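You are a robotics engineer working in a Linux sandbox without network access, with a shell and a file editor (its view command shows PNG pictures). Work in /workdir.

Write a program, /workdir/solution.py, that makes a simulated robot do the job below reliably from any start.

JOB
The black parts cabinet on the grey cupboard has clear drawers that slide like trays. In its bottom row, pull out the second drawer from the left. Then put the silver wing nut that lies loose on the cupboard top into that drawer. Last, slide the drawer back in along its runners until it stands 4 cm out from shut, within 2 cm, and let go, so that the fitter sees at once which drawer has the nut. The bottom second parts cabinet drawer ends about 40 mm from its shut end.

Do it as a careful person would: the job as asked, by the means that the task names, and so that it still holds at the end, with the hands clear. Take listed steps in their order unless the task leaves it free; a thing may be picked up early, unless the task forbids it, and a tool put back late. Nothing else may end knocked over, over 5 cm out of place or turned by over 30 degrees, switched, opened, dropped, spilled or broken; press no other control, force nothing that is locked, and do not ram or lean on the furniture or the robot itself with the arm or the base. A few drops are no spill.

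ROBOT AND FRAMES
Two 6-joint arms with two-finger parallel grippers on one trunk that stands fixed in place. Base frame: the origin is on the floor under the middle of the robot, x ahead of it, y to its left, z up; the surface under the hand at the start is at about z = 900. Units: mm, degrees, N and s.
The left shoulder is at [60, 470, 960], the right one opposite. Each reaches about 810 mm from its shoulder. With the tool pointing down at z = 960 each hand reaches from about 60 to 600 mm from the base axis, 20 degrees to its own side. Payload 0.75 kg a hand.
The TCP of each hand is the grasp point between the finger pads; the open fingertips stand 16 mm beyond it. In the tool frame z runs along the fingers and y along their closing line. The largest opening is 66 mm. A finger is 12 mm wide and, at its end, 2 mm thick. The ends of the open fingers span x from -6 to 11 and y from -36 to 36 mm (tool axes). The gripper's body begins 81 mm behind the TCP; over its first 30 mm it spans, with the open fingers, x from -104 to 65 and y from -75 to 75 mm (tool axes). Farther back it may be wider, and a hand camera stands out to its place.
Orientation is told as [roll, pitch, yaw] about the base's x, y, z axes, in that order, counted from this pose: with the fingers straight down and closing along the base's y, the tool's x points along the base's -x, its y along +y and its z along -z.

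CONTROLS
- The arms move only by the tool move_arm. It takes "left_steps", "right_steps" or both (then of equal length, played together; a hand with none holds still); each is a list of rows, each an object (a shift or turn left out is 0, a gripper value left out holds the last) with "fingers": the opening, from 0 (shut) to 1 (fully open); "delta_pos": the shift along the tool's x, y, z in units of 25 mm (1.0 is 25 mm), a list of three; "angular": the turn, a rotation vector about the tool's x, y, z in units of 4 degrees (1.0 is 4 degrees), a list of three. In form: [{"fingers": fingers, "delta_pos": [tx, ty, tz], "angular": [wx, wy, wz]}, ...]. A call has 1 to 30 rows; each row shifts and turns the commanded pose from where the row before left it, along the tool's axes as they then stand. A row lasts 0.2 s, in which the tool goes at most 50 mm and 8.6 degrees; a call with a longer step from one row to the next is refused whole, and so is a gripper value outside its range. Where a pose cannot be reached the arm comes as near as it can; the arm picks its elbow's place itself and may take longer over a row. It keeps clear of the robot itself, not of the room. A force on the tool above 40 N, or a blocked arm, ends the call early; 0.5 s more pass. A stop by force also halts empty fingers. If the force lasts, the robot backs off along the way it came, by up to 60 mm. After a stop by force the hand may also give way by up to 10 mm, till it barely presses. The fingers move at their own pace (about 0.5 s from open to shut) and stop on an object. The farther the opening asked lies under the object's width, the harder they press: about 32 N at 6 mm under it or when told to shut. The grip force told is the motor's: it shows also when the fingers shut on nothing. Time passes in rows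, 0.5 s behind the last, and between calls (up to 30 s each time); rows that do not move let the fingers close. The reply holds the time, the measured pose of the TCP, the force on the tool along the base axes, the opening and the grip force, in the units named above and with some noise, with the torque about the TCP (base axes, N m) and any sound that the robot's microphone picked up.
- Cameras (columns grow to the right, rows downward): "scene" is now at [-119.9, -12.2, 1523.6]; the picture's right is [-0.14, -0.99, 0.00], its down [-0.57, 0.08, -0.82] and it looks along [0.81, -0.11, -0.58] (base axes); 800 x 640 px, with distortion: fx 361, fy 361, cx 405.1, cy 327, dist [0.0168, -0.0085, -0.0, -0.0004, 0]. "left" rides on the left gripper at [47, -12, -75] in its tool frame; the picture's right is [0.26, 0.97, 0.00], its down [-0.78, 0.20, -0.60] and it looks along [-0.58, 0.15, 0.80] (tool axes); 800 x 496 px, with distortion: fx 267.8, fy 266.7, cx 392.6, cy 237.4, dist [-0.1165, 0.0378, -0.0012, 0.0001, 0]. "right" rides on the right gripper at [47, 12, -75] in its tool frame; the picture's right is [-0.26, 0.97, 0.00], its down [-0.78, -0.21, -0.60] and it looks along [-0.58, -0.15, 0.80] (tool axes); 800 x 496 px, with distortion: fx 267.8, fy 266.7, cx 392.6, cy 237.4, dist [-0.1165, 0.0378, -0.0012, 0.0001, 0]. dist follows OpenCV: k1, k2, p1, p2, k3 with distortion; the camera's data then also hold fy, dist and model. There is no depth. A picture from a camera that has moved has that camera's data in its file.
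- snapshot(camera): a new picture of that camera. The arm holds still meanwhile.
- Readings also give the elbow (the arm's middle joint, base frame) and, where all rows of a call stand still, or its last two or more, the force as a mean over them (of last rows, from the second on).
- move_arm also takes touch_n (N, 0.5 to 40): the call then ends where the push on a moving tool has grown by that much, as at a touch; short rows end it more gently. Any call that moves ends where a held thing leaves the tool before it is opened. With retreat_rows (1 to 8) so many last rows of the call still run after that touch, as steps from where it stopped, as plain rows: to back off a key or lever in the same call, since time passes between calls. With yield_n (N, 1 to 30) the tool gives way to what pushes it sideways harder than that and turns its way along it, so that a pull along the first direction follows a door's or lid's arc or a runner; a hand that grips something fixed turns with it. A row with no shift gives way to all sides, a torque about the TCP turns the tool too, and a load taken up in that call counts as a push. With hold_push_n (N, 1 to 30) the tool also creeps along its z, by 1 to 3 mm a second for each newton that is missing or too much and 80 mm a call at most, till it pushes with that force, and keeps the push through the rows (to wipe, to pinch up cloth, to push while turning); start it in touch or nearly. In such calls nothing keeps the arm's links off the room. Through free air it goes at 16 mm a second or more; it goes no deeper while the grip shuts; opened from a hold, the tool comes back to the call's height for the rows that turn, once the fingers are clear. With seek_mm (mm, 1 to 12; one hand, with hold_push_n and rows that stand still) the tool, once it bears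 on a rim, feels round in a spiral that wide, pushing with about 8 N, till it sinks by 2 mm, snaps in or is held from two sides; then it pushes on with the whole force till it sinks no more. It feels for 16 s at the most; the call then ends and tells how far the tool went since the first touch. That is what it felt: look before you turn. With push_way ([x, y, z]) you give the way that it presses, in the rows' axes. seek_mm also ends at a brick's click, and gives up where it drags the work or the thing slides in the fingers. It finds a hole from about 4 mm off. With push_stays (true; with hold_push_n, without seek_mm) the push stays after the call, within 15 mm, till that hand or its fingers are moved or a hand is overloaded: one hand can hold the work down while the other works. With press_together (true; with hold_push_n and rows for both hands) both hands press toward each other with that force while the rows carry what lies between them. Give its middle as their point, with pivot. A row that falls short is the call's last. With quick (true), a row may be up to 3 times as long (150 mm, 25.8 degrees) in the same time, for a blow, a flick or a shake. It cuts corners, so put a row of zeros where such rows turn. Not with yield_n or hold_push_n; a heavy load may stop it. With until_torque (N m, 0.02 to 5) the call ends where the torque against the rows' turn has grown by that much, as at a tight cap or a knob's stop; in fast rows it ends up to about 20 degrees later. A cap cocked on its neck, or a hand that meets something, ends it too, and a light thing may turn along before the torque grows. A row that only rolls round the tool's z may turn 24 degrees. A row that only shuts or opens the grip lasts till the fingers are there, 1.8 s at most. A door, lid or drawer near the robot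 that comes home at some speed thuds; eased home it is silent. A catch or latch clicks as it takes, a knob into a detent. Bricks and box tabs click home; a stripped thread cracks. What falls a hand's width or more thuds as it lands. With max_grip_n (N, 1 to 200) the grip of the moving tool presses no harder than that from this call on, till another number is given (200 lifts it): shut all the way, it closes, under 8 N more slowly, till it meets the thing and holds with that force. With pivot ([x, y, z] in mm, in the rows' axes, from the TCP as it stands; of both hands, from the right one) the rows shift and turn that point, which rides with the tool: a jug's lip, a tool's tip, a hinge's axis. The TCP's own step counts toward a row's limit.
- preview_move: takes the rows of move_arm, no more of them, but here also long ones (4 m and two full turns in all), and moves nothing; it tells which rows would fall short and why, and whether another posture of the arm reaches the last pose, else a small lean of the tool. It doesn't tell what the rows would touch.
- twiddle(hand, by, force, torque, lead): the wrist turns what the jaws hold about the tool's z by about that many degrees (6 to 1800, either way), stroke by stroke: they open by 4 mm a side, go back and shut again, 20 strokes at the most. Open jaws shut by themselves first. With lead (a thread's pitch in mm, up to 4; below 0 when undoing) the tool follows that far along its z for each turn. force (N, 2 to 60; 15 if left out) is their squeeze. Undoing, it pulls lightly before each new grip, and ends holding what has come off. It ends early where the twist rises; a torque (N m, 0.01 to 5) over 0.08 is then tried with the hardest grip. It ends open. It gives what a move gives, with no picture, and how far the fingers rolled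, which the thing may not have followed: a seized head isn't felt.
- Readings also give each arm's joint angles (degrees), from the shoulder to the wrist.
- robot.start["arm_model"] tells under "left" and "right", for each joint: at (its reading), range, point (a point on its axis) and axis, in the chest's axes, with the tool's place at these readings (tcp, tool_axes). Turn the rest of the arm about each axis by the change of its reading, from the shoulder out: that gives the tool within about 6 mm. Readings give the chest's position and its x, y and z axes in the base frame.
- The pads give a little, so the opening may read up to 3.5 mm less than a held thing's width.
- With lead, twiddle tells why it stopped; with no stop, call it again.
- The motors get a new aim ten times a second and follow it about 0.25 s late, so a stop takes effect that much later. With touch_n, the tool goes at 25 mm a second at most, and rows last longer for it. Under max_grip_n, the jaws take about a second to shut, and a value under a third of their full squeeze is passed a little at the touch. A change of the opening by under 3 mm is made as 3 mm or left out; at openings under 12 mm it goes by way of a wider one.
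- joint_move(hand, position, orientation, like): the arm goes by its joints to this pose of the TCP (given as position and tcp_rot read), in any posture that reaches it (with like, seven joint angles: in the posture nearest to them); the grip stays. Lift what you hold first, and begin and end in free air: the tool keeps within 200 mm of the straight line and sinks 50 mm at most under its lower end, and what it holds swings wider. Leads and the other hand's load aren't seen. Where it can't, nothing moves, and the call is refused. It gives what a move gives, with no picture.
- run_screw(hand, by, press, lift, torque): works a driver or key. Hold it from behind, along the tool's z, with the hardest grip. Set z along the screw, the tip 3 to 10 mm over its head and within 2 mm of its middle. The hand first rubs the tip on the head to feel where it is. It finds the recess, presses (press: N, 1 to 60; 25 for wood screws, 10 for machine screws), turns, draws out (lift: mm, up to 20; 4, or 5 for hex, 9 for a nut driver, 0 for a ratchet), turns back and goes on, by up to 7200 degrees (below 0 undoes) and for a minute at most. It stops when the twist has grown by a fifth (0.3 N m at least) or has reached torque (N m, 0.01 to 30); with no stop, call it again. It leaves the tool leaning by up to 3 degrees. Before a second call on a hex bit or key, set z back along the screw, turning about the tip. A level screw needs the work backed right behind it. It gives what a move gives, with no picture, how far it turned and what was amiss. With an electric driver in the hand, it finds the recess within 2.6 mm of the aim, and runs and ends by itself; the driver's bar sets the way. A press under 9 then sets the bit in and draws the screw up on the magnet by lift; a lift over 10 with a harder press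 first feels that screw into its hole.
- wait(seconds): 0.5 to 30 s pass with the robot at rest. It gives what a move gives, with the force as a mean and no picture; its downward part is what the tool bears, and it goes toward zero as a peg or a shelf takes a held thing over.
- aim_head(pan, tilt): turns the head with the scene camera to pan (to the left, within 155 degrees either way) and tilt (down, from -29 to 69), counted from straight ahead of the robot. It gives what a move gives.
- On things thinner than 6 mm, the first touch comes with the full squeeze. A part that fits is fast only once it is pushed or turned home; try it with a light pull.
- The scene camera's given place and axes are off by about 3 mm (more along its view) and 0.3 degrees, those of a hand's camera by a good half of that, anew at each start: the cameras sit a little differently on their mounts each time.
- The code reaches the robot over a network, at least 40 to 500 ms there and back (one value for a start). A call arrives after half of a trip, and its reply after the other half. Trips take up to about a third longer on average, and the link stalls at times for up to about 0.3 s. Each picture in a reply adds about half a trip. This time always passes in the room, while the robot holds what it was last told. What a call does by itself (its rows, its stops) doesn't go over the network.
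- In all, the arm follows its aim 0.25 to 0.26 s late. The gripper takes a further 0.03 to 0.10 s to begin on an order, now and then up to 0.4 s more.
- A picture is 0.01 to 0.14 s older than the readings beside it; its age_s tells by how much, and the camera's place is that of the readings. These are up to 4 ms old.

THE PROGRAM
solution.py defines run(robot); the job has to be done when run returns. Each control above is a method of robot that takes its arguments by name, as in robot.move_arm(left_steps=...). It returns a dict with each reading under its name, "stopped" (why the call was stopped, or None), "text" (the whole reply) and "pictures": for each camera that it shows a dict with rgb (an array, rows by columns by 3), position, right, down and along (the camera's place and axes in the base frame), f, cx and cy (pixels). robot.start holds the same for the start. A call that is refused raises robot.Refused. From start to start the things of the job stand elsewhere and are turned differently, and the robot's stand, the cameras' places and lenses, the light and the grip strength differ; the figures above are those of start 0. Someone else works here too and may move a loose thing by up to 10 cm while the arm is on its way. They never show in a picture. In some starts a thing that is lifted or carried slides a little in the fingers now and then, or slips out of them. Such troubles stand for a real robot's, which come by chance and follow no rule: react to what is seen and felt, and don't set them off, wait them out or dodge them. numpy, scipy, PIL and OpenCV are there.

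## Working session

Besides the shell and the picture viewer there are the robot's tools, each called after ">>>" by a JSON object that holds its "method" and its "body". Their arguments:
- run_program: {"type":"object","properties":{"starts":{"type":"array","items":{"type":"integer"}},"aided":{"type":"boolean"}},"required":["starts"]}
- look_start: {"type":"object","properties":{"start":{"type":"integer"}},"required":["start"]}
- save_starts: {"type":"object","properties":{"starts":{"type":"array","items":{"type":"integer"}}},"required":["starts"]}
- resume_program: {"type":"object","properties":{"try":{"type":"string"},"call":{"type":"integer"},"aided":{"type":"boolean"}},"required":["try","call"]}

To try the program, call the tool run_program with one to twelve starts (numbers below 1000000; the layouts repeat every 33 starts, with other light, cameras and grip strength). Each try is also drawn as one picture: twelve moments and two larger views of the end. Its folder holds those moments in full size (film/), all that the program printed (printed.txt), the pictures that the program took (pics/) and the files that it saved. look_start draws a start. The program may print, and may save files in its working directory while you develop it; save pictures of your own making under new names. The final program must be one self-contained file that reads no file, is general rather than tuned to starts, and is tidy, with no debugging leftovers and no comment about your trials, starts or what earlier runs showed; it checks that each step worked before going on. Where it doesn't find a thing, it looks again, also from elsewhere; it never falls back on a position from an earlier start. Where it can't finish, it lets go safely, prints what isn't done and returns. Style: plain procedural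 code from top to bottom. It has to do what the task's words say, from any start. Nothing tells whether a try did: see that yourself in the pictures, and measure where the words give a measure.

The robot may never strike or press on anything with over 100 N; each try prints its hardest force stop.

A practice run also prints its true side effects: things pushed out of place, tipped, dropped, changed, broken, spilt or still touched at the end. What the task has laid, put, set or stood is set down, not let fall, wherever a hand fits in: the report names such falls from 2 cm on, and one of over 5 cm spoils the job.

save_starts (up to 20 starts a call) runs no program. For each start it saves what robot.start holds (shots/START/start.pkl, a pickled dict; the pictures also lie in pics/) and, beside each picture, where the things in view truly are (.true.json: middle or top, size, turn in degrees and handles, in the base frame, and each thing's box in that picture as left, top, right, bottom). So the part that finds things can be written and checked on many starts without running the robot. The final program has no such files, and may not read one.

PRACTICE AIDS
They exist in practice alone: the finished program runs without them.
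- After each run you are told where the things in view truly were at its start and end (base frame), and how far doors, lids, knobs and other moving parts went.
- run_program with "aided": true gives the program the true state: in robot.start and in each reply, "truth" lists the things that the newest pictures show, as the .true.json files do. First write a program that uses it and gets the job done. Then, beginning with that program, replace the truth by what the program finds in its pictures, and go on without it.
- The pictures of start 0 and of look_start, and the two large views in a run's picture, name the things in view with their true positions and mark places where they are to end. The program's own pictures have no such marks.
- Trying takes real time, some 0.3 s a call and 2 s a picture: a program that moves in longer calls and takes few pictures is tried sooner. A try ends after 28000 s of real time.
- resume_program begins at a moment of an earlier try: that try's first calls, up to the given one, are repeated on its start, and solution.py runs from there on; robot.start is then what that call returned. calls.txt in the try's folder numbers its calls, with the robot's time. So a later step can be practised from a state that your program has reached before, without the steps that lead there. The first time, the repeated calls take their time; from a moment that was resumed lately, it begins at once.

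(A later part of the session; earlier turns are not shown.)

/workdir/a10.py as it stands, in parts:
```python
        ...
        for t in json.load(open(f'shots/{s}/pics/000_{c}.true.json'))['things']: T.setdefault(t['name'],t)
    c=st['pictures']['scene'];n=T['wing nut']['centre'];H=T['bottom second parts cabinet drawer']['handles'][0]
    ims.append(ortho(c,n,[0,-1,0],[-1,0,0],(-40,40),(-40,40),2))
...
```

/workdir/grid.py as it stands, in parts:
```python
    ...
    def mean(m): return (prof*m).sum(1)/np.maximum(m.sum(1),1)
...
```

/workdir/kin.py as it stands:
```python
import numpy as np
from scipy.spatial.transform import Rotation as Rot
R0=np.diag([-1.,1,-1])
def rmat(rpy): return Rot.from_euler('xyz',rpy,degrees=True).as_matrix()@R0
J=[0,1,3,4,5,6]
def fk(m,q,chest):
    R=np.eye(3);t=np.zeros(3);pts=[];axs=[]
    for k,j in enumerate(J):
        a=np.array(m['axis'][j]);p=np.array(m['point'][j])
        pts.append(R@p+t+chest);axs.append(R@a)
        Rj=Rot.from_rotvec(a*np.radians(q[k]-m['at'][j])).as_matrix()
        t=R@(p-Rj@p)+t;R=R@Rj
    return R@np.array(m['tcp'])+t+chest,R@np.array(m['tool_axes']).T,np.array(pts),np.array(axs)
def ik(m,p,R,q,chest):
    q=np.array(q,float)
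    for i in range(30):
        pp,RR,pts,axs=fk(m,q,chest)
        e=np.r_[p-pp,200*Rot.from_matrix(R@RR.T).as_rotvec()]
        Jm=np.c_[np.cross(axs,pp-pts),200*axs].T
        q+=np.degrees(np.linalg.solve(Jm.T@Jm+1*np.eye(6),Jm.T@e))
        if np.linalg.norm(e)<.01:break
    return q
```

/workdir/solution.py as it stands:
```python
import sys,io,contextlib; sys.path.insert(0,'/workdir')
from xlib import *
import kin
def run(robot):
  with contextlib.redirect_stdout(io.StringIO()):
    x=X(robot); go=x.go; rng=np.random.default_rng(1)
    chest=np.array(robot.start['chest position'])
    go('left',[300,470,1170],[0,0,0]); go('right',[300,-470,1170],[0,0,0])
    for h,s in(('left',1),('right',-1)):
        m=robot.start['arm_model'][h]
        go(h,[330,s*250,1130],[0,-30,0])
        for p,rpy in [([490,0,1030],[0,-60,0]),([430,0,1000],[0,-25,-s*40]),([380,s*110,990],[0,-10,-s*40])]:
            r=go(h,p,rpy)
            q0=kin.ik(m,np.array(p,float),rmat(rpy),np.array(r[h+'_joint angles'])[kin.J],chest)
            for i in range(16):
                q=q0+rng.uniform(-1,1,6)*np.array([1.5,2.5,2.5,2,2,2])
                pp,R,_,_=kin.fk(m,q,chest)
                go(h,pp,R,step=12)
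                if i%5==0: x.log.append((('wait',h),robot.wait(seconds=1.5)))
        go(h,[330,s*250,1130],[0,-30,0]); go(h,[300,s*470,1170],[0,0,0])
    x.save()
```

View /workdir/pics/z.png

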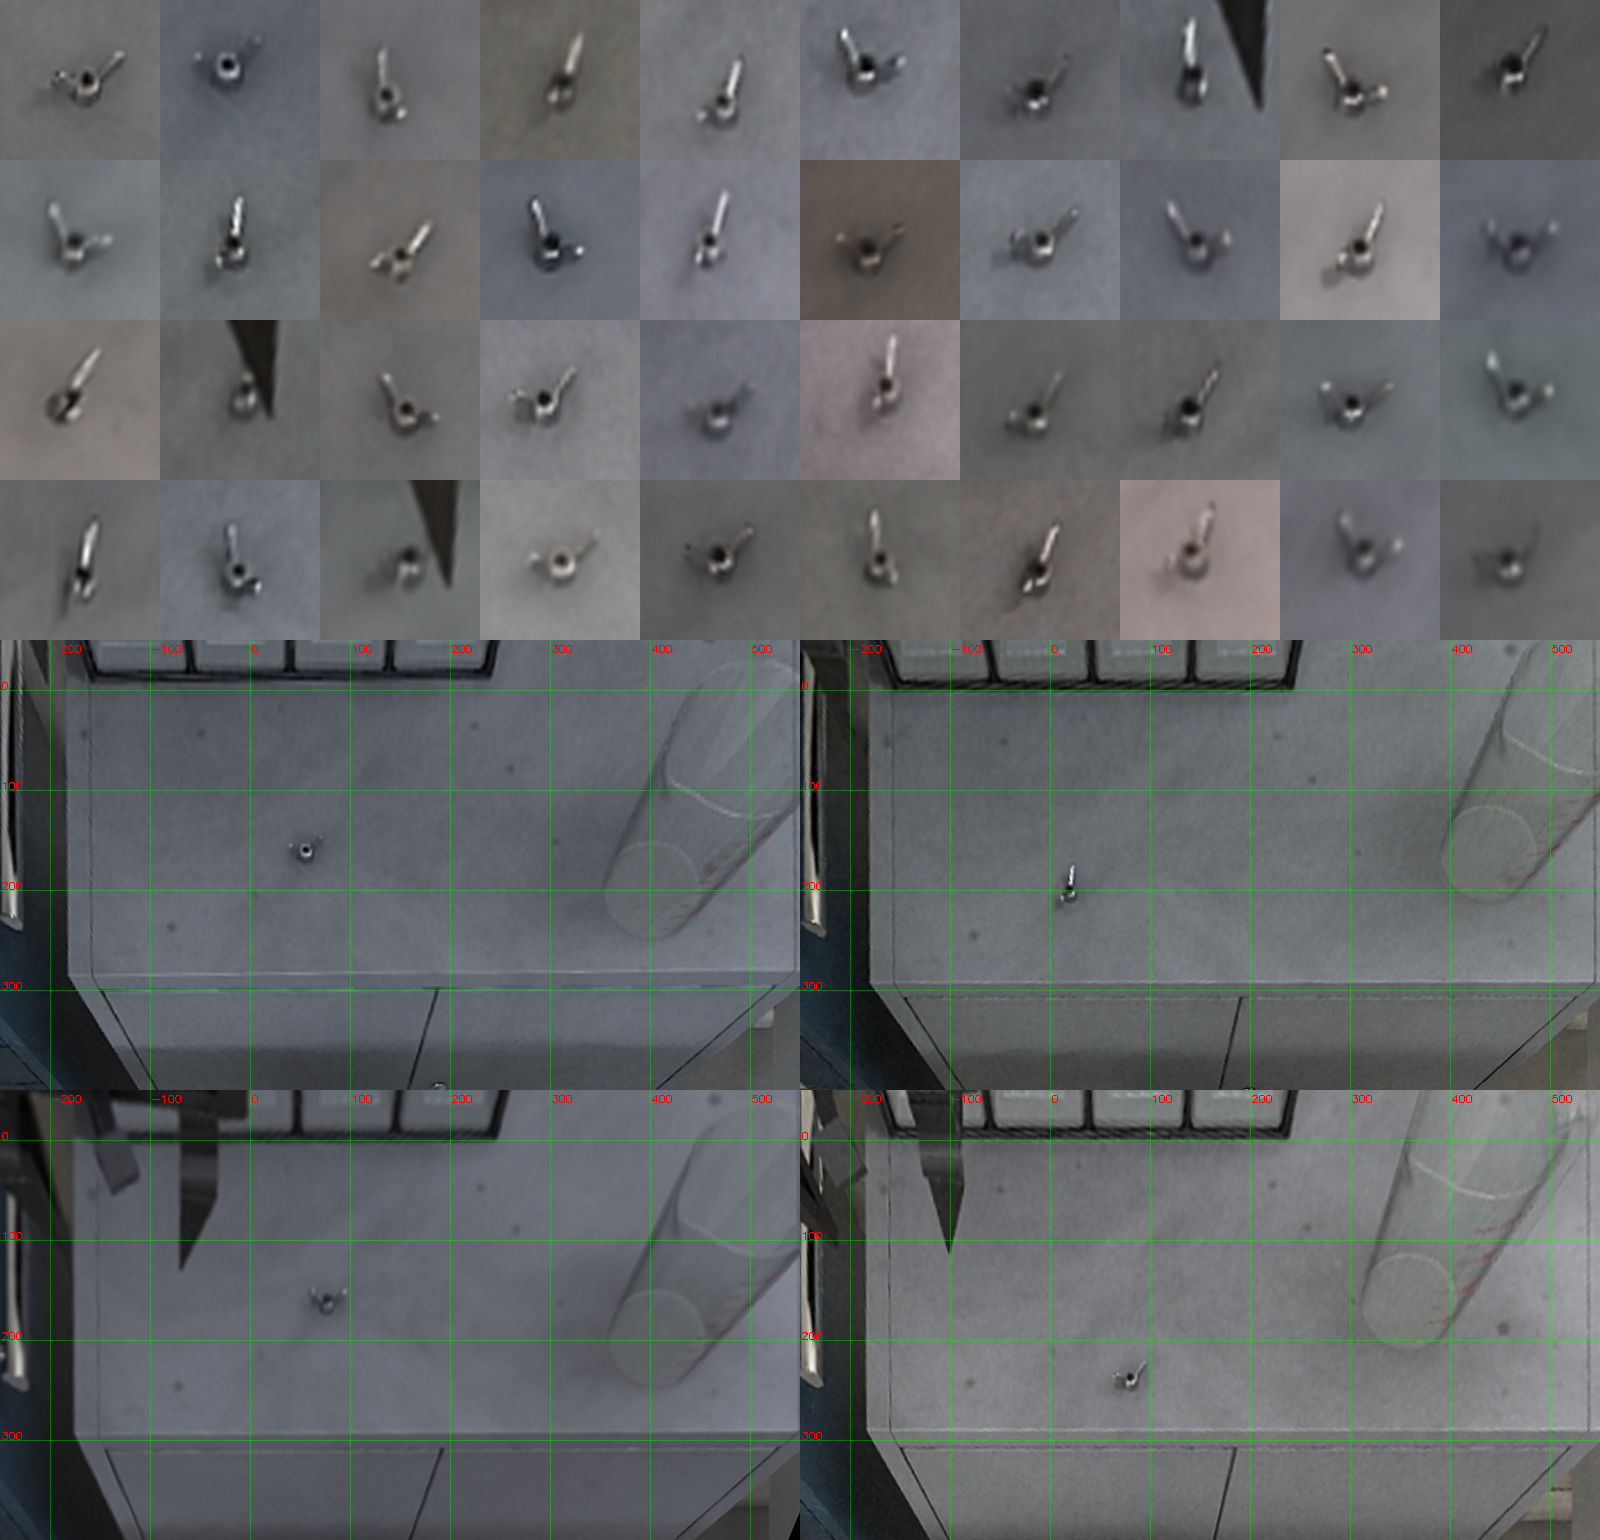

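```bash
mkdir -p /workdir/src; cd /workdir/src; cat > 10_head.py <<'E'
"""Pull out a parts cabinet drawer, lay the wing nut in it and leave it 40 mm out.

Once the cabinet is found, all places are in its frame: the origin is on the cupboard top, under
the middle of the wanted drawer's front; x goes into the cabinet, y to the left and z up. The arms'
readings are too rough for the job, so each hand is placed by what its own camera sees.
"""
import itertools

import cv2
import numpy as np
from scipy.ndimage import gaussian_filter1d
from scipy.spatial.transform import Rotation

# The cabinet and its drawers (mm).
TOP_HEIGHT = 900.0
COLUMN, ROW = 97.2, 73.0
UPRIGHTS = COLUMN * np.array([1.5, 0.5, -0.5, -1.5, -2.5])
SHELVES = 5.0 + ROW * np.arange(5)
FRONT_X, FLOOR_Z, RIM_Z, HALF_WIDTH = -4.0, 12.0, 74.0, 44.0
TAB_X, TAB_Z, TAB_WIDTH = -18.0, 48.0, 55.0
PULLED_OUT, LEFT_OUT = 118.0, 40.0
CLUTTER_HEIGHT = 155.0

# The hands (mm, tool axes) and the joints (degrees, from the waist to the wrist).
TIP = np.array([3.5, 0.0, 16.0])
FULL_GAP, NUT_GAP, RELEASE_GAP = 66.0, 36.0, 26.0
POINT_DOWN = np.diag([-1.0, 1.0, -1.0])
HAND_TO_TOOL = np.array([[0.0, 0.0, 1.0], [0.0, 1.0, 0.0], [-1.0, 0.0, 0.0]])
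JOINT_PLAY = np.array([0.12, 1.1, 0.35, 0.2, 0.2, 0.1])

# How far the truth may lie from the readings: six joint angles, then a shift.
ERROR_AT_START = np.array([1.5, 1.0, 1.2, 3.5, 2.5, 3.5, 7.0, 7.0, 7.0])
ERROR_DRIFT = np.array([0.1, 0.2, 0.2, 0.5, 0.6, 0.5, 1.0, 1.0, 1.0])

UP = np.array([0.0, 0.0, 1.0])


class GiveUp(Exception):
    """A step can't be finished."""


def turn(axes, degrees):
    return Rotation.from_euler(axes, degrees, degrees=True).as_matrix()


def length(v):
    return np.linalg.norm(v, axis=-1)


E
cat > 20_arm.py <<'E'
# ---------------------------------------------------------------- arm kinematics

def make_arm(start, name):
    model = start["arm_model"][name]
    shoulder, elbow, wrist = (np.array(model["point"][k]) for k in (1, 3, 5))
    position, axes = read_pose(start, name)
    picture = start["pictures"][name]
    return {
        "name": name,
        "shoulder": shoulder + start["chest position"],
        "links": (length(elbow - shoulder), length(wrist - elbow), length(model["tcp"] - wrist)),
        "camera_place": (picture["position"] - position) @ axes,
        "camera_axes": picture_axes(picture) @ axes,
        "error": np.zeros(9),
        "doubt": np.diag(ERROR_AT_START ** 2),
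        "lag": np.zeros(6),
    }


def read_pose(reply, name):
    return np.array(reply[name + "_position"]), turn("xyz", reply[name + "_tcp_rot"]) @ POINT_DOWN


def in_site(job, position, axes):
    return (position - job["origin"]) @ job["axes"], job["axes"].T @ axes


def forward(job, arm, q):
    """TCP places and tool axes for joint angles; the last axis of q runs over the joints."""
    upper, fore, tool = arm["links"]
    upper_arm = turn("ZY", q[..., :2])
    forearm = turn("ZY", np.stack([q[..., 0], q[..., 1] + q[..., 2]], -1))
    hand = forearm @ turn("XYX", q[..., 3:])
    shoulder = (arm["shoulder"] - job["origin"]) @ job["axes"]
    tcp = shoulder + upper * upper_arm[..., 0] + fore * forearm[..., 0] + tool * hand[..., 0]
    return tcp, hand @ HAND_TO_TOOL


def inverse(job, arm, tcp, axes):
    """Joint angles with the elbow up; out of reach, the elbow comes out straight."""
    upper, fore, tool = arm["links"]
    wrist = tcp - tool * axes[..., 2] - (arm["shoulder"] - job["origin"]) @ job["axes"]
    x, y, z = np.moveaxis(wrist, -1, 0)
    bend = np.arccos(np.clip((length(wrist) ** 2 - upper ** 2 - fore ** 2) / (2 * upper * fore), -1, 1))
    dip = -np.arctan2(z, np.hypot(x, y)) - np.arctan2(fore * np.sin(bend), upper + fore * np.cos(bend))
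    waist, dip, bend = np.degrees([np.arctan2(y, x), dip, bend])
    forearm = turn("ZY", np.stack([waist, dip + bend], -1))
    hand = np.swapaxes(forearm, -1, -2) @ axes @ HAND_TO_TOOL.T
    wrist_angles = Rotation.from_matrix(hand).as_euler("XYX", degrees=True)
    return np.concatenate([np.stack([waist, dip, bend], -1), wrist_angles], -1)


def joint_room(q):
    """Degrees left before a joint's end, a straight elbow or a straight wrist."""
    return np.min([-9 - q[..., 1], q[..., 2] - 8, 160 - q[..., 2], 172 - np.abs(q[..., 3]),
                   q[..., 4] - 2, 123 - q[..., 4], 170 - np.abs(q[..., 5])], axis=0)


def read_joints(job, arm):
    return inverse(job, arm, *in_site(job, *read_pose(job["reply"], arm["name"])))


def true_pose(job, arm, q=None, error=None):
    """Where the tool is believed to be when its joints read q."""
    q = read_joints(job, arm) if q is None else q
    error = arm["error"] if error is None else error
    tcp, axes = forward(job, arm, q + error[..., :6])
    return tcp + error[..., 6:], axes


def joints_for(job, arm, tip, axes):
    """The joint readings at which the point between the fingertips truly is at tip."""
    return inverse(job, arm, tip - axes @ TIP - arm["error"][6:], axes) - arm["error"][:6]


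def tip_pose(job, arm):
    tcp, axes = true_pose(job, arm)
    return tcp + axes @ TIP, axes


def finger_gap(job, arm):
    return job["reply"][arm["name"] + "_finger_gap"]


# ---------------------------------------------------------------- free room

def edge_points(corners, spacing):
    """Points along the edges of a box-like solid whose corners are indexed [2][2][2]."""
    points = []
    for axis in range(3):
        for a, b in zip(*np.moveaxis(corners, axis, 0).reshape(2, 4, 3)):
            points.extend(np.linspace(a, b, int(length(b - a) / spacing) + 2))
    return np.unique(np.round(points, 1), axis=0)


def box_points(low, high, spacing):
    return edge_points(np.array(list(itertools.product(*zip(low, high))), float).reshape(2, 2, 2, 3), spacing)


def hand_points(gap):
    """The outline of the fingers and of the rest of the hand, measured from between the fingertips."""
    sections = [(16, -2, 9, 2), (-10, -13, 16, 13), (-50, -31, 28, 22), (-72, -27, 27, 22)]
    fingers = []
    for side, (z, left, right, thick), t in itertools.product((-1, 1), sections[:1], [0]):
        pass
    heights = np.linspace(-72, 16, 16)
    z, back, front, thick = np.array(sections[::-1], float).T
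    for side, edge, depth in itertools.product((-1, 1), (back, front), (0, 1)):
        y = side * (gap / 2 + depth * np.interp(heights, z, thick))
        fingers.append(np.stack([np.interp(heights, z, edge), y, heights], -1))
    bracket = np.array([[[(x, y, z) for x, z in pair] for y in (-23, 23)]
                        for pair in (((-103, -94), (-112, -118)), ((-62, -112), (-72, -137)))], float)
    body = [box_points((-27, -76, -105), (27, 76, -70), 16), box_points((40, -26, -97), (66, 26, -72), 14),
            edge_points(bracket, 24), box_points((-32, -32, -215), (32, 32, -105), 40)]
    return np.concatenate(fingers) - TIP, np.concatenate(body) - TIP


def furniture(out, hollow=False):
    """Boxes (low and high corner) round the cabinet, its tabs and the drawer that stands out."""
    right, left, front = UPRIGHTS[-1] - 8, UPRIGHTS[0] + 8, FRONT_X - out
    boxes = [((FRONT_X, right, 0), (200, left, SHELVES[-1] + 8)),
             ((TAB_X, right, TAB_Z + ROW - 4), (0, left, SHELVES[-1])),
             ((TAB_X, right, TAB_Z - 3), (0, -COLUMN / 2, TAB_Z + 3)),
             ((TAB_X, COLUMN / 2, TAB_Z - 3), (0, left, TAB_Z + 3)),
             ((TAB_X - out, -TAB_WIDTH / 2, TAB_Z - 3), (front, TAB_WIDTH / 2, TAB_Z + 3))]
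    if hollow:
        boxes += [((front, -HALF_WIDTH, 0), (front + 4, HALF_WIDTH, RIM_Z)),
                  ((front, -HALF_WIDTH, 0), (0, 3 - HALF_WIDTH, RIM_Z)),
                  ((front, HALF_WIDTH - 3, 0), (0, HALF_WIDTH, RIM_Z))]
    else:
        boxes += [((front, -HALF_WIDTH, 0), (0, HALF_WIDTH, RIM_Z))]
    return boxes


def surroundings():
    """Boxes over both sides of the cabinet, where other things may stand."""
    return [((-300, -900, -100), (200, UPRIGHTS[-1] - 30, CLUTTER_HEIGHT)),
            ((-300, UPRIGHTS[0] + 40, -100), (200, 1200, CLUTTER_HEIGHT))]


def clearance(tips, axes, gap, boxes):
    """For each pose, the least distance from the hand to the boxes, and from its body to the top."""
    fingers, body = hand_points(gap)
    points = (tips[:, None] + np.concatenate([fingers, body]) @ np.swapaxes(axes, 1, 2)).astype(np.float32)
    least = points[:, len(fingers):, 2].min(1)
    for low, high in np.array(boxes, np.float32):
        outside = np.maximum(low - points, points - high)
        distance = length(np.maximum(outside, 0)) + np.minimum(outside.max(-1), 0)
        least = np.minimum(least, distance.min(1))
    return least


# ---------------------------------------------------------------- moving

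def send(job, arm, rows):
    """Plays rows; tells whether all of them ran."""
    for first in range(0, len(rows), 30):
        job["reply"] = job["robot"].move_arm(**{arm["name"] + "_steps": rows[first:first + 30]})
        if job["reply"]["stopped"]:
            print(f"The {arm['name']} arm was stopped: {job['reply']['stopped']}")
            return False
    return True


def follow(job, arm, path, gap=None, pressing=False):
    """Takes the joints' readings along a path, commanding ahead of them by the joints' play."""
    q, lag = read_joints(job, arm), arm["lag"]
    commands = [q + lag]
    for goal in path:
        step, q = goal - q, goal
        pushed = np.clip(np.clip(lag, -JOINT_PLAY, JOINT_PLAY) + 8 * step, -JOINT_PLAY, JOINT_PLAY)
        lag = np.where(step > 0, np.maximum(lag, pushed), np.minimum(lag, pushed))
        commands.append(q + lag)
    tcp, axes = forward(job, arm, np.array(commands))
    rows = []
    for k in range(len(path)):
        shift = (tcp[k + 1] - tcp[k]) @ axes[k]
        twist = Rotation.from_matrix(axes[k].T @ axes[k + 1]).as_rotvec(degrees=True)
        parts = int(max(length(shift) / 45, length(twist) / 8)) + 1
        rows += [{"delta_pos": (shift / 25 / parts).tolist(), "angular": (twist / 4 / parts).tolist()}] * parts
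    if gap is not None:
        rows[0] = dict(rows[0], fingers=gap / FULL_GAP)
    ran = send(job, arm, rows)
    limit = JOINT_PLAY + (2.0 if pressing else 0.4)
    arm["lag"] = np.clip(commands[-1] - read_joints(job, arm), -limit, limit) * ran
    return ran


def move_straight(job, arm, tip, axes, step=12.0, gap=None, pressing=False):
    """Moves the fingertips along a line, by so many mm a row."""
    tip_now, axes_now = tip_pose(job, arm)
    twist = Rotation.from_matrix(axes_now.T @ axes).as_rotvec()
    count = int(max(length(tip - tip_now) / step, np.degrees(length(twist)) / 4)) + 1
    share = np.arange(1, count + 1)[:, None] / count
    path = joints_for(job, arm, tip_now + share * (tip - tip_now),
                      axes_now @ Rotation.from_rotvec(share * twist).as_matrix())
    return follow(job, arm, path, gap, pressing)


def settle(job, arm, tip, axes, within=1.5, step=12.0):
    """Moves straight to a pose and takes out what friction leaves; tells how far off it ends."""
    for _ in range(6):
        ran = move_straight(job, arm, tip, axes, step)
        miss = length(tip_pose(job, arm)[0] - tip)
        if miss < within or not ran:
            break
    return miss


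def travel(job, arm, tip, axes, gap=None):
    """Swings the arm to a pose by its joints, on the lowest arc that is clear of everything."""
    start, goal = read_joints(job, arm), joints_for(job, arm, tip, axes)
    share = np.linspace(0, 1, 41)[:, None]
    boxes = furniture(job["out"]) + surroundings()
    width = max(finger_gap(job, arm), gap or 0)
    best = None
    for rise, draw_in in itertools.product((0, 4, 8, 14, 22), (0, 8, 16, 28)):
        bulge = np.array([0, -rise - draw_in, 1.5 * draw_in, 0, rise / 2 - draw_in / 2, 0])
        path = start + share * (goal - start) + np.sin(np.pi * share) * bulge
        tcp, turned = true_pose(job, arm, path)
        tips = tcp + turned @ TIP
        room = np.minimum(clearance(tips, turned, width, boxes), tips[:, 2] - 25)
        wanted = np.minimum(35, np.minimum(room[0] + 150 * share[:, 0], room[-1] + 150 * (1 - share[:, 0])))
        strain = np.maximum(min(0, joint_room(start), joint_room(goal)) - joint_room(path), 0).max()
        cost = 10 * np.maximum(wanted - room, 0).max() + 20 * strain + rise + draw_in / 2
        if best is None or cost < best[0]:
            best = cost, path, tcp, turned
    _, path, tcp, turned = best
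    twist = Rotation.from_matrix(np.swapaxes(turned[:-1], 1, 2) @ turned[1:]).magnitude()
    rows = np.concatenate([[0], np.cumsum(np.maximum(length(np.diff(tcp, axis=0)) / 25, np.degrees(twist) / 6) + 1e-6)])
    share = np.linspace(0, 1, int(rows[-1]) + 4)[1:]
    eased = rows[-1] * (share + np.sin(np.pi * share) ** 2 * 0 - np.sin(2 * np.pi * share) / 12)
    if not follow(job, arm, np.stack([np.interp(eased, rows, joint) for joint in path.T], -1), gap):
        raise GiveUp(f"the {arm['name']} arm met something on its way")


def set_fingers(job, arm, gap):
    send(job, arm, [{"fingers": gap / FULL_GAP}, {}, {}])
    return finger_gap(job, arm)


def rest_pose(job, arm, aside=0.0):
    """A pose high up before the arm's own shoulder, out of the head camera's way."""
    place = arm["shoulder"] + (200, np.sign(arm["shoulder"][1]) * aside, 195)
    return in_site(job, place, POINT_DOWN)


def park(job, arm, aside=0.0):
    tip, axes = rest_pose(job, arm, aside)
    if length(tip_pose(job, arm)[0] - tip) > 40:
        travel(job, arm, tip, axes)


E
python3 - <<'E'
s=open('20_arm.py').read()
s=s.replace('''    for side, (z, left, right, thick), t in itertools.product((-1, 1), sections[:1], [0]):
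        pass
''','').replace("share + np.sin(np.pi * share) ** 2 * 0 - np.sin","share - np.sin")
open('20_arm.py','w').write(s)
E
cat > 30_see.py <<'E'
# ---------------------------------------------------------------- cameras

def picture_axes(picture):
    """The picture's right, down and along as the rows of a true rotation."""
    u, _, v = np.linalg.svd([picture["right"], picture["down"], picture["along"]])
    return u @ v


def take_view(job, camera):
    """A new picture in grey, with its lens and with its camera's pose as read."""
    picture = job["robot"].snapshot(camera=camera)["pictures"][camera]
    place, axes = in_site(job, np.array(picture["position"]), picture_axes(picture).T)
    grey = cv2.cvtColor(np.asarray(picture["rgb"], np.uint8), cv2.COLOR_RGB2GRAY).astype(np.float32)
    return dict(picture, grey=grey, place=place, axes=axes.T)


def project(view, seen):
    """Pixels of points that are given in the camera's own axes; far out if they can't be in view."""
    depth = np.maximum(seen[..., 2], 1e-3)
    x, y = np.clip(seen[..., 0] / depth, -3, 3), np.clip(seen[..., 1] / depth, -3, 3)
    k1, k2, p1, p2, k3 = view["dist"]
    r = x * x + y * y
    radial = 1 + r * (k1 + r * (k2 + r * k3))
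    u = view["f"] * (x * radial + 2 * p1 * x * y + p2 * (r + 2 * x * x)) + view["cx"]
    v = view["fy"] * (y * radial + p1 * (r + 2 * y * y) + 2 * p2 * x * y) + view["cy"]
    return np.where((r < 6)[..., None], np.stack([u, v], -1), -100).astype(np.float32)


def sample(view, image, seen):
    """The image's values at points in the camera's own axes; 0 where they are out of view."""
    pixels = project(view, seen).reshape(-1, seen.shape[-2], 2)
    return cv2.remap(image, pixels, None, cv2.INTER_LINEAR).reshape(seen.shape[:-1])


def to_camera(view, points):
    return (points - view["place"]) @ view["axes"].T


# ---------------------------------------------------------------- the cabinet's black grid

def grid_marks():
    """Points on the middle lines of the cabinet's bars, the way across each bar, and its width."""
    marks = [(0, y, z + t * ROW, 0, 1, 0, 12.5 if y in UPRIGHTS[[0, -1]] else 8)
             for y in UPRIGHTS for z in SHELVES[:-1] for t in (0.2, 0.4, 0.6, 0.8)]
    marks += [(0, y + t * COLUMN, z, 0, 0, 1, 8.5)
              for z in SHELVES for y in UPRIGHTS[1:] for t in (0.16, 0.33, 0.5, 0.67, 0.84)]
    marks = np.array(marks)
    return marks[:, :3], marks[:, 3:6], marks[:, 6]


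def find_bars(view, reach):
    """Which marks have a dark bar within reach, and where its middle is on the cabinet's front."""
    marks, across, width = grid_marks()
    steps = np.arange(-reach - 12, reach + 12.1, 0.25)
    lines = marks[:, None] + steps[:, None] * across[:, None]
    along = np.cross(across, (1, 0, 0))[:, None]
    shade = np.mean([sample(view, view["grey"], to_camera(view, lines + s * along)) for s in (-3, 0, 3)], 0)
    slope = gaussian_filter1d(shade, 2.5, axis=1, order=1)
    best, middle, half = np.zeros((3, len(marks)))
    for span in range(22, 61):
        centres = (steps[:-span] + steps[span:]) / 2
        edges = np.maximum(-slope[:, :-span], 0) * np.maximum(slope[:, span:], 0)
        edges *= (np.abs(centres) <= reach) * (np.abs(span / 4 - width) <= 2.5)[:, None]
        better = edges.max(1) > best
        best[better], middle[better], half[better] = edges.max(1)[better], centres[edges.argmax(1)][better], span / 8
    off = steps - middle[:, None]

    def mean_shade(where):
        return (shade * where).sum(1) / np.maximum(where.sum(1), 1)

    dark = mean_shade(np.abs(off) < half[:, None] - 1)
    beside = np.minimum(*(mean_shade(np.abs(side * off - half[:, None] - 2.5) < 1.5) for side in (-1, 1)))
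    found = (shade.min(1) > 0) & (beside > 1.35 * dark + 8) & (np.abs(middle) < reach - 0.1)
    return found, marks + middle[:, None] * across


def fit_grid(view, camera_of, first, expected, doubt):
    """Fits the state that gives the camera's pose to the bars; returns it, its doubt and the marks that agree."""
    marks, across, _ = grid_marks()
    state, prior = first.copy(), np.linalg.inv(doubt)
    for reach in (10, 6, 4, 3):
        place, axes = camera_of(state)
        found, middles = find_bars(dict(view, place=place, axes=axes), reach)
        rays = (middles[found] - place) @ axes.T
        noise = np.hypot(0.7, 0.4 * length(rays) / view["f"])

        def misfit(trial):
            place, axes = camera_of(trial)
            ways = rays @ axes
            return ((place - ways * place[0] / ways[:, :1] - marks[found]) * across[found]).sum(1) / noise

        slopes = np.array([(misfit(state + 0.01 * d) - misfit(state)) / 0.01 for d in np.eye(len(state))])
        for _ in range(6):
            miss = misfit(state)
            weight = 0.2 / (1 + (miss / (reach / 2)) ** 2)
            knowledge = prior + (slopes * weight) @ slopes.T
            state -= np.linalg.solve(knowledge, prior @ (state - expected) + slopes @ (weight * miss))
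    return state, np.linalg.inv(knowledge), int((np.abs(misfit(state)) < 2).sum())


def search_cabinet(view):
    """The cabinet's rough x, y, z and turn in the base frame, from a view of the head camera."""
    shade = np.log(cv2.GaussianBlur(view["grey"], (0, 0), 0.8) + 8)
    thin_dark = np.minimum(cv2.morphologyEx(shade, cv2.MORPH_BLACKHAT, np.ones((9, 9), np.uint8)), 0.6)
    heights = TOP_HEIGHT + np.concatenate([SHELVES, SHELVES[:-1] + 0.3 * ROW, SHELVES[:-1] + 0.7 * ROW])
    sideways, bars = np.arange(-900, 900, 3.0), np.round((UPRIGHTS[::-1] - UPRIGHTS[-1]) / 3).astype(int)
    whole, upright = np.full(bars[-1] + 1, 1 / bars[-1]), np.zeros(bars[-1] + 1)
    upright[bars] = 1 / len(bars)
    best = -np.inf, None
    for yaw, distance in itertools.product(np.arange(-30, 31, 3), np.arange(350, 900, 5)):
        line = np.stack([np.full_like(sideways, distance), sideways, 0 * sideways], -1) @ turn("z", yaw).T
        dark = sample(view, thin_dark, to_camera(view, line + heights[:, None, None] * UP))
        on_shelves, between = dark[:5].mean(0), dark[5:].mean(0)
        score = np.correlate(on_shelves - 2 * between, whole) + np.correlate(between, upright)
        if score.max() > best[0]:
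            origin = line[score.argmax()] + turn("z", yaw) @ (0, -UPRIGHTS[-1], TOP_HEIGHT)
            best = score.max(), np.append(origin, yaw)
    return best[1]


def locate_cabinet(view):
    """The cabinet's x, y, z and turn in the base frame, or None."""
    def camera_of(state):
        return (view["place"] - state[:3]) @ turn("z", state[3]), view["axes"] @ turn("z", state[3])

    rough = search_cabinet(view)
    state, _, agreeing = fit_grid(view, camera_of, rough, rough, np.diag([20.0, 20.0, 2.0, 4.0]) ** 2)
    place, axes = camera_of(state)
    found, _ = find_bars(dict(view, place=place, axes=axes), 4)
    marks = grid_marks()[0]
    leftmost = found[marks[:, 1] > UPRIGHTS[1] + 1].mean()
    return state if agreeing > 0.55 * len(marks) and leftmost > 0.4 else None


def look(job, arm):
    """A view from a hand, posed by the cabinet's grid where that shows; it also mends the arm's error."""
    view = take_view(job, arm["name"])
    tool = view["axes"].T @ arm["camera_axes"]
    q = inverse(job, arm, view["place"] - tool @ arm["camera_place"], tool)

    def camera_of(error):
        tcp, axes = true_pose(job, arm, q, error)
        return tcp + axes @ (arm["camera_place"] + arm.get("camera_shift", 0)), arm["camera_axes"] @ np.swapaxes(axes, -1, -2)

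    moved = length(q - arm.get("looked_from", q))
    arm["looked_from"] = q
    arm["doubt"] = arm["doubt"] + np.diag(ERROR_DRIFT ** 2) * min(0.3 + moved / 20, 3)
    trials = np.random.default_rng(0).multivariate_normal(arm["error"], 1.5 * arm["doubt"], 3000)
    marks, across, _ = grid_marks()
    places, axes = camera_of(trials)
    shade = cv2.GaussianBlur(np.log(view["grey"] + 8), (0, 0), 1.5)
    on, one_side, other_side = (sample(view, shade, (marks + s * across - places[:, None]) @ np.swapaxes(axes, 1, 2))
                                for s in (0, -10, 10))
    score = (np.clip(np.minimum(one_side, other_side) - on, 0, 0.6) * (on > 1)).sum(1)
    fits = [fit_grid(view, camera_of, first, arm["error"], arm["doubt"]) for first in trials[np.argsort(-score)[:3]]]
    error, doubt, view["agreeing"] = max(fits, key=lambda fit: fit[2])
    if view["agreeing"] >= 25:
        arm["error"], arm["doubt"] = error, doubt
    view["place"], view["axes"] = camera_of(arm["error"])
    view["camera_of"] = camera_of
    return view


E
cd /workdir; cat > build.sh <<'E'
#!/bin/bash
# build.sh [tail]: joins the parts into solution.py (and core.py for offline tests)
cd /workdir; cat src/[0-9]*.py > core.py; cat core.py $1 > solution.py; python3 -m py_compile solution.py
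E
chmod +x build.sh; ./build.sh; cat > t1.py <<'E'
import pickle,json,time
from core import *
np.set_printoptions(precision=1,suppress=True,linewidth=200)
class Fake:
    def __init__(s,p): s.p=p
    def snapshot(s,camera): return {'pictures':{camera:s.p[camera]}}
E_=[]
for s in range(0,40):
    st=pickle.load(open(f'shots/{s}/start.pkl','rb'));T={}
    for c in ['scene','left','right']:
        for t in json.load(open(f'shots/{s}/pics/000_{c}.true.json'))['things']: T.setdefault(t['name'],t)
    job={'robot':Fake(st['pictures']),'origin':np.zeros(3),'axes':np.eye(3),'reply':st}
    if s==0:
        for h in('left','right'):
            a=make_arm(st,h);q=read_joints(job,a);print(q,st[h+'_joint angles'],forward(job,a,q)[0],a['links'])
    t=time.time();v=take_view(job,'scene');r=search_cabinet(v);c=locate_cabinet(v)
    H=np.array(T['bottom second parts cabinet drawer']['handles'][0]);tr=np.r_[H[0]+10,H[1],900,0]
    print(s,r-tr,None if c is None else c-tr,round(time.time()-t,1),end=' | ' if s%2==0 else '\n')
    if c is not None: E_.append(c-tr)
print(np.mean(E_,0),np.std(E_,0))
E
python3 t1.py
```

```text
[-49.6 -71.9  51.6   0.  111.  -49.6] [49.6, 6.9, 0.0, 62.8, 0.0, 111.1, 49.5] [ 302.5  185.4 1155.3] (np.float64(305.80390775789635), np.float64(300.0132163755457), np.float64(199.71374514539554))
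[ 60.8 -47.8  13.6  -0.  124.8  60.7] [60.8, 30.9, 0.0, 25.1, 0.0, 124.7, 60.7] [ 280.3  -76.  1155.2] (np.float64(305.8663433593176), np.float64(300.04448003587737), np.float64(199.71251838580375))
0 [ 0. -2.  0.  0.] [ 1.7 -3.   0.2  0.1] 3.6 | 1 [10. 10.  0.  0.] [ 9.5  8.1 -1.1  0.5] 3.6
2 [-10.   7.   0.   0.] None 3.5 | 3 [0. 0. 0. 0.] [ 1.9 -1.9 -1.1 -0.2] 3.6
4 [-15.  -1.   0.   0.] None 3.0 | 5 [10.  9.  0.  0.] [10.7  7.3 -1.6 -0.2] 3.3
6 [-5.  2.  0.  0.] None 2.6 | 7 [5. 4. 0. 0.] [ 6.2  3.3 -3.4  0.3] 3.6
8 [-5.  5.  0.  0.] None 3.5 | 9 [5. 6. 0. 0.] None 3.7
10 [0. 5. 0. 0.] [ 3.5  3.8 -3.2 -0.1] 3.7 | 11 [0. 5. 0. 0.] [ 1.5  4.9 -1.8 -0. ] 3.3
12 [-10.   3.   0.   0.] [-5.7  0.8 -4.   0.2] 3.4 | 13 [0. 5. 0. 0.] None 3.1
14 [0. 6. 0. 0.] None 3.2 | 15 [-5.  7.  0.  0.] [-1.9  6.2 -3.9 -0. ] 3.0
16 [0. 0. 0. 0.] [ 3.1 -0.2 -4.   0.4] 2.4 | 17 [0. 2. 0. 0.] None 3.4
18 [-5.  1.  0.  0.] None 3.9 | 19 [0. 4. 0. 0.] None 3.1
20 [5. 4. 0. 0.] [ 5.2  4.6 -2.2 -0.1] 3.7 | 21 [ 5. -2.  0.  0.] None 3.6
22 [-5. -2.  0.  0.] None 3.6 | 23 [ 0. 10.  0.  0.] None 3.7
24 [-5.  2.  0.  0.] None 3.6 | 25 [10.  1.  0.  0.] None 3.2
26 [-5.  4.  0.  0.] None 2.4 | 27 [-5.  5.  0.  0.] [ 1.3  5.5 -4.6 -0.1] 2.3
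28 [0. 7. 0. 0.] [ 2.5  5.  -3.8 -0.1] 3.5 | 29 [5. 4. 0. 0.] [ 7.4  2.9 -1.9  0.3] 3.1
30 [-5.  0.  0.  0.] [-4.6 -1.1 -1.6  0.1] 2.3 | 31 [-5.3  2.3 -0.   3. ] [-2.7  2.9 -3.1  0.6] 3.6
32 [ 0. -3.  0.  0.] [ 2.4 -3.7 -1.3  0.3] 3.5 | 33 [0. 1. 0. 0.] [ 3.1 -0.8 -3.5  0. ] 3.5
34 [5. 1. 0. 0.] None 2.9 | 35 [0. 1. 0. 0.] [ 2.9 -0.4 -0.9 -0.1] 2.3
36 [-5.  0.  0.  0.] None 3.5 | 37 [5. 2. 0. 0.] [ 8.7  2.7 -1.6 -0.4] 3.5
38 [5. 0. 0. 0.] [ 8.4 -1.8 -1.1  0. ] 3.1 | 39 [0. 6. 0. 0.] None 3.3
[ 3.1  2.2 -2.4  0.1] [4.3 3.4 1.3 0.2]
```

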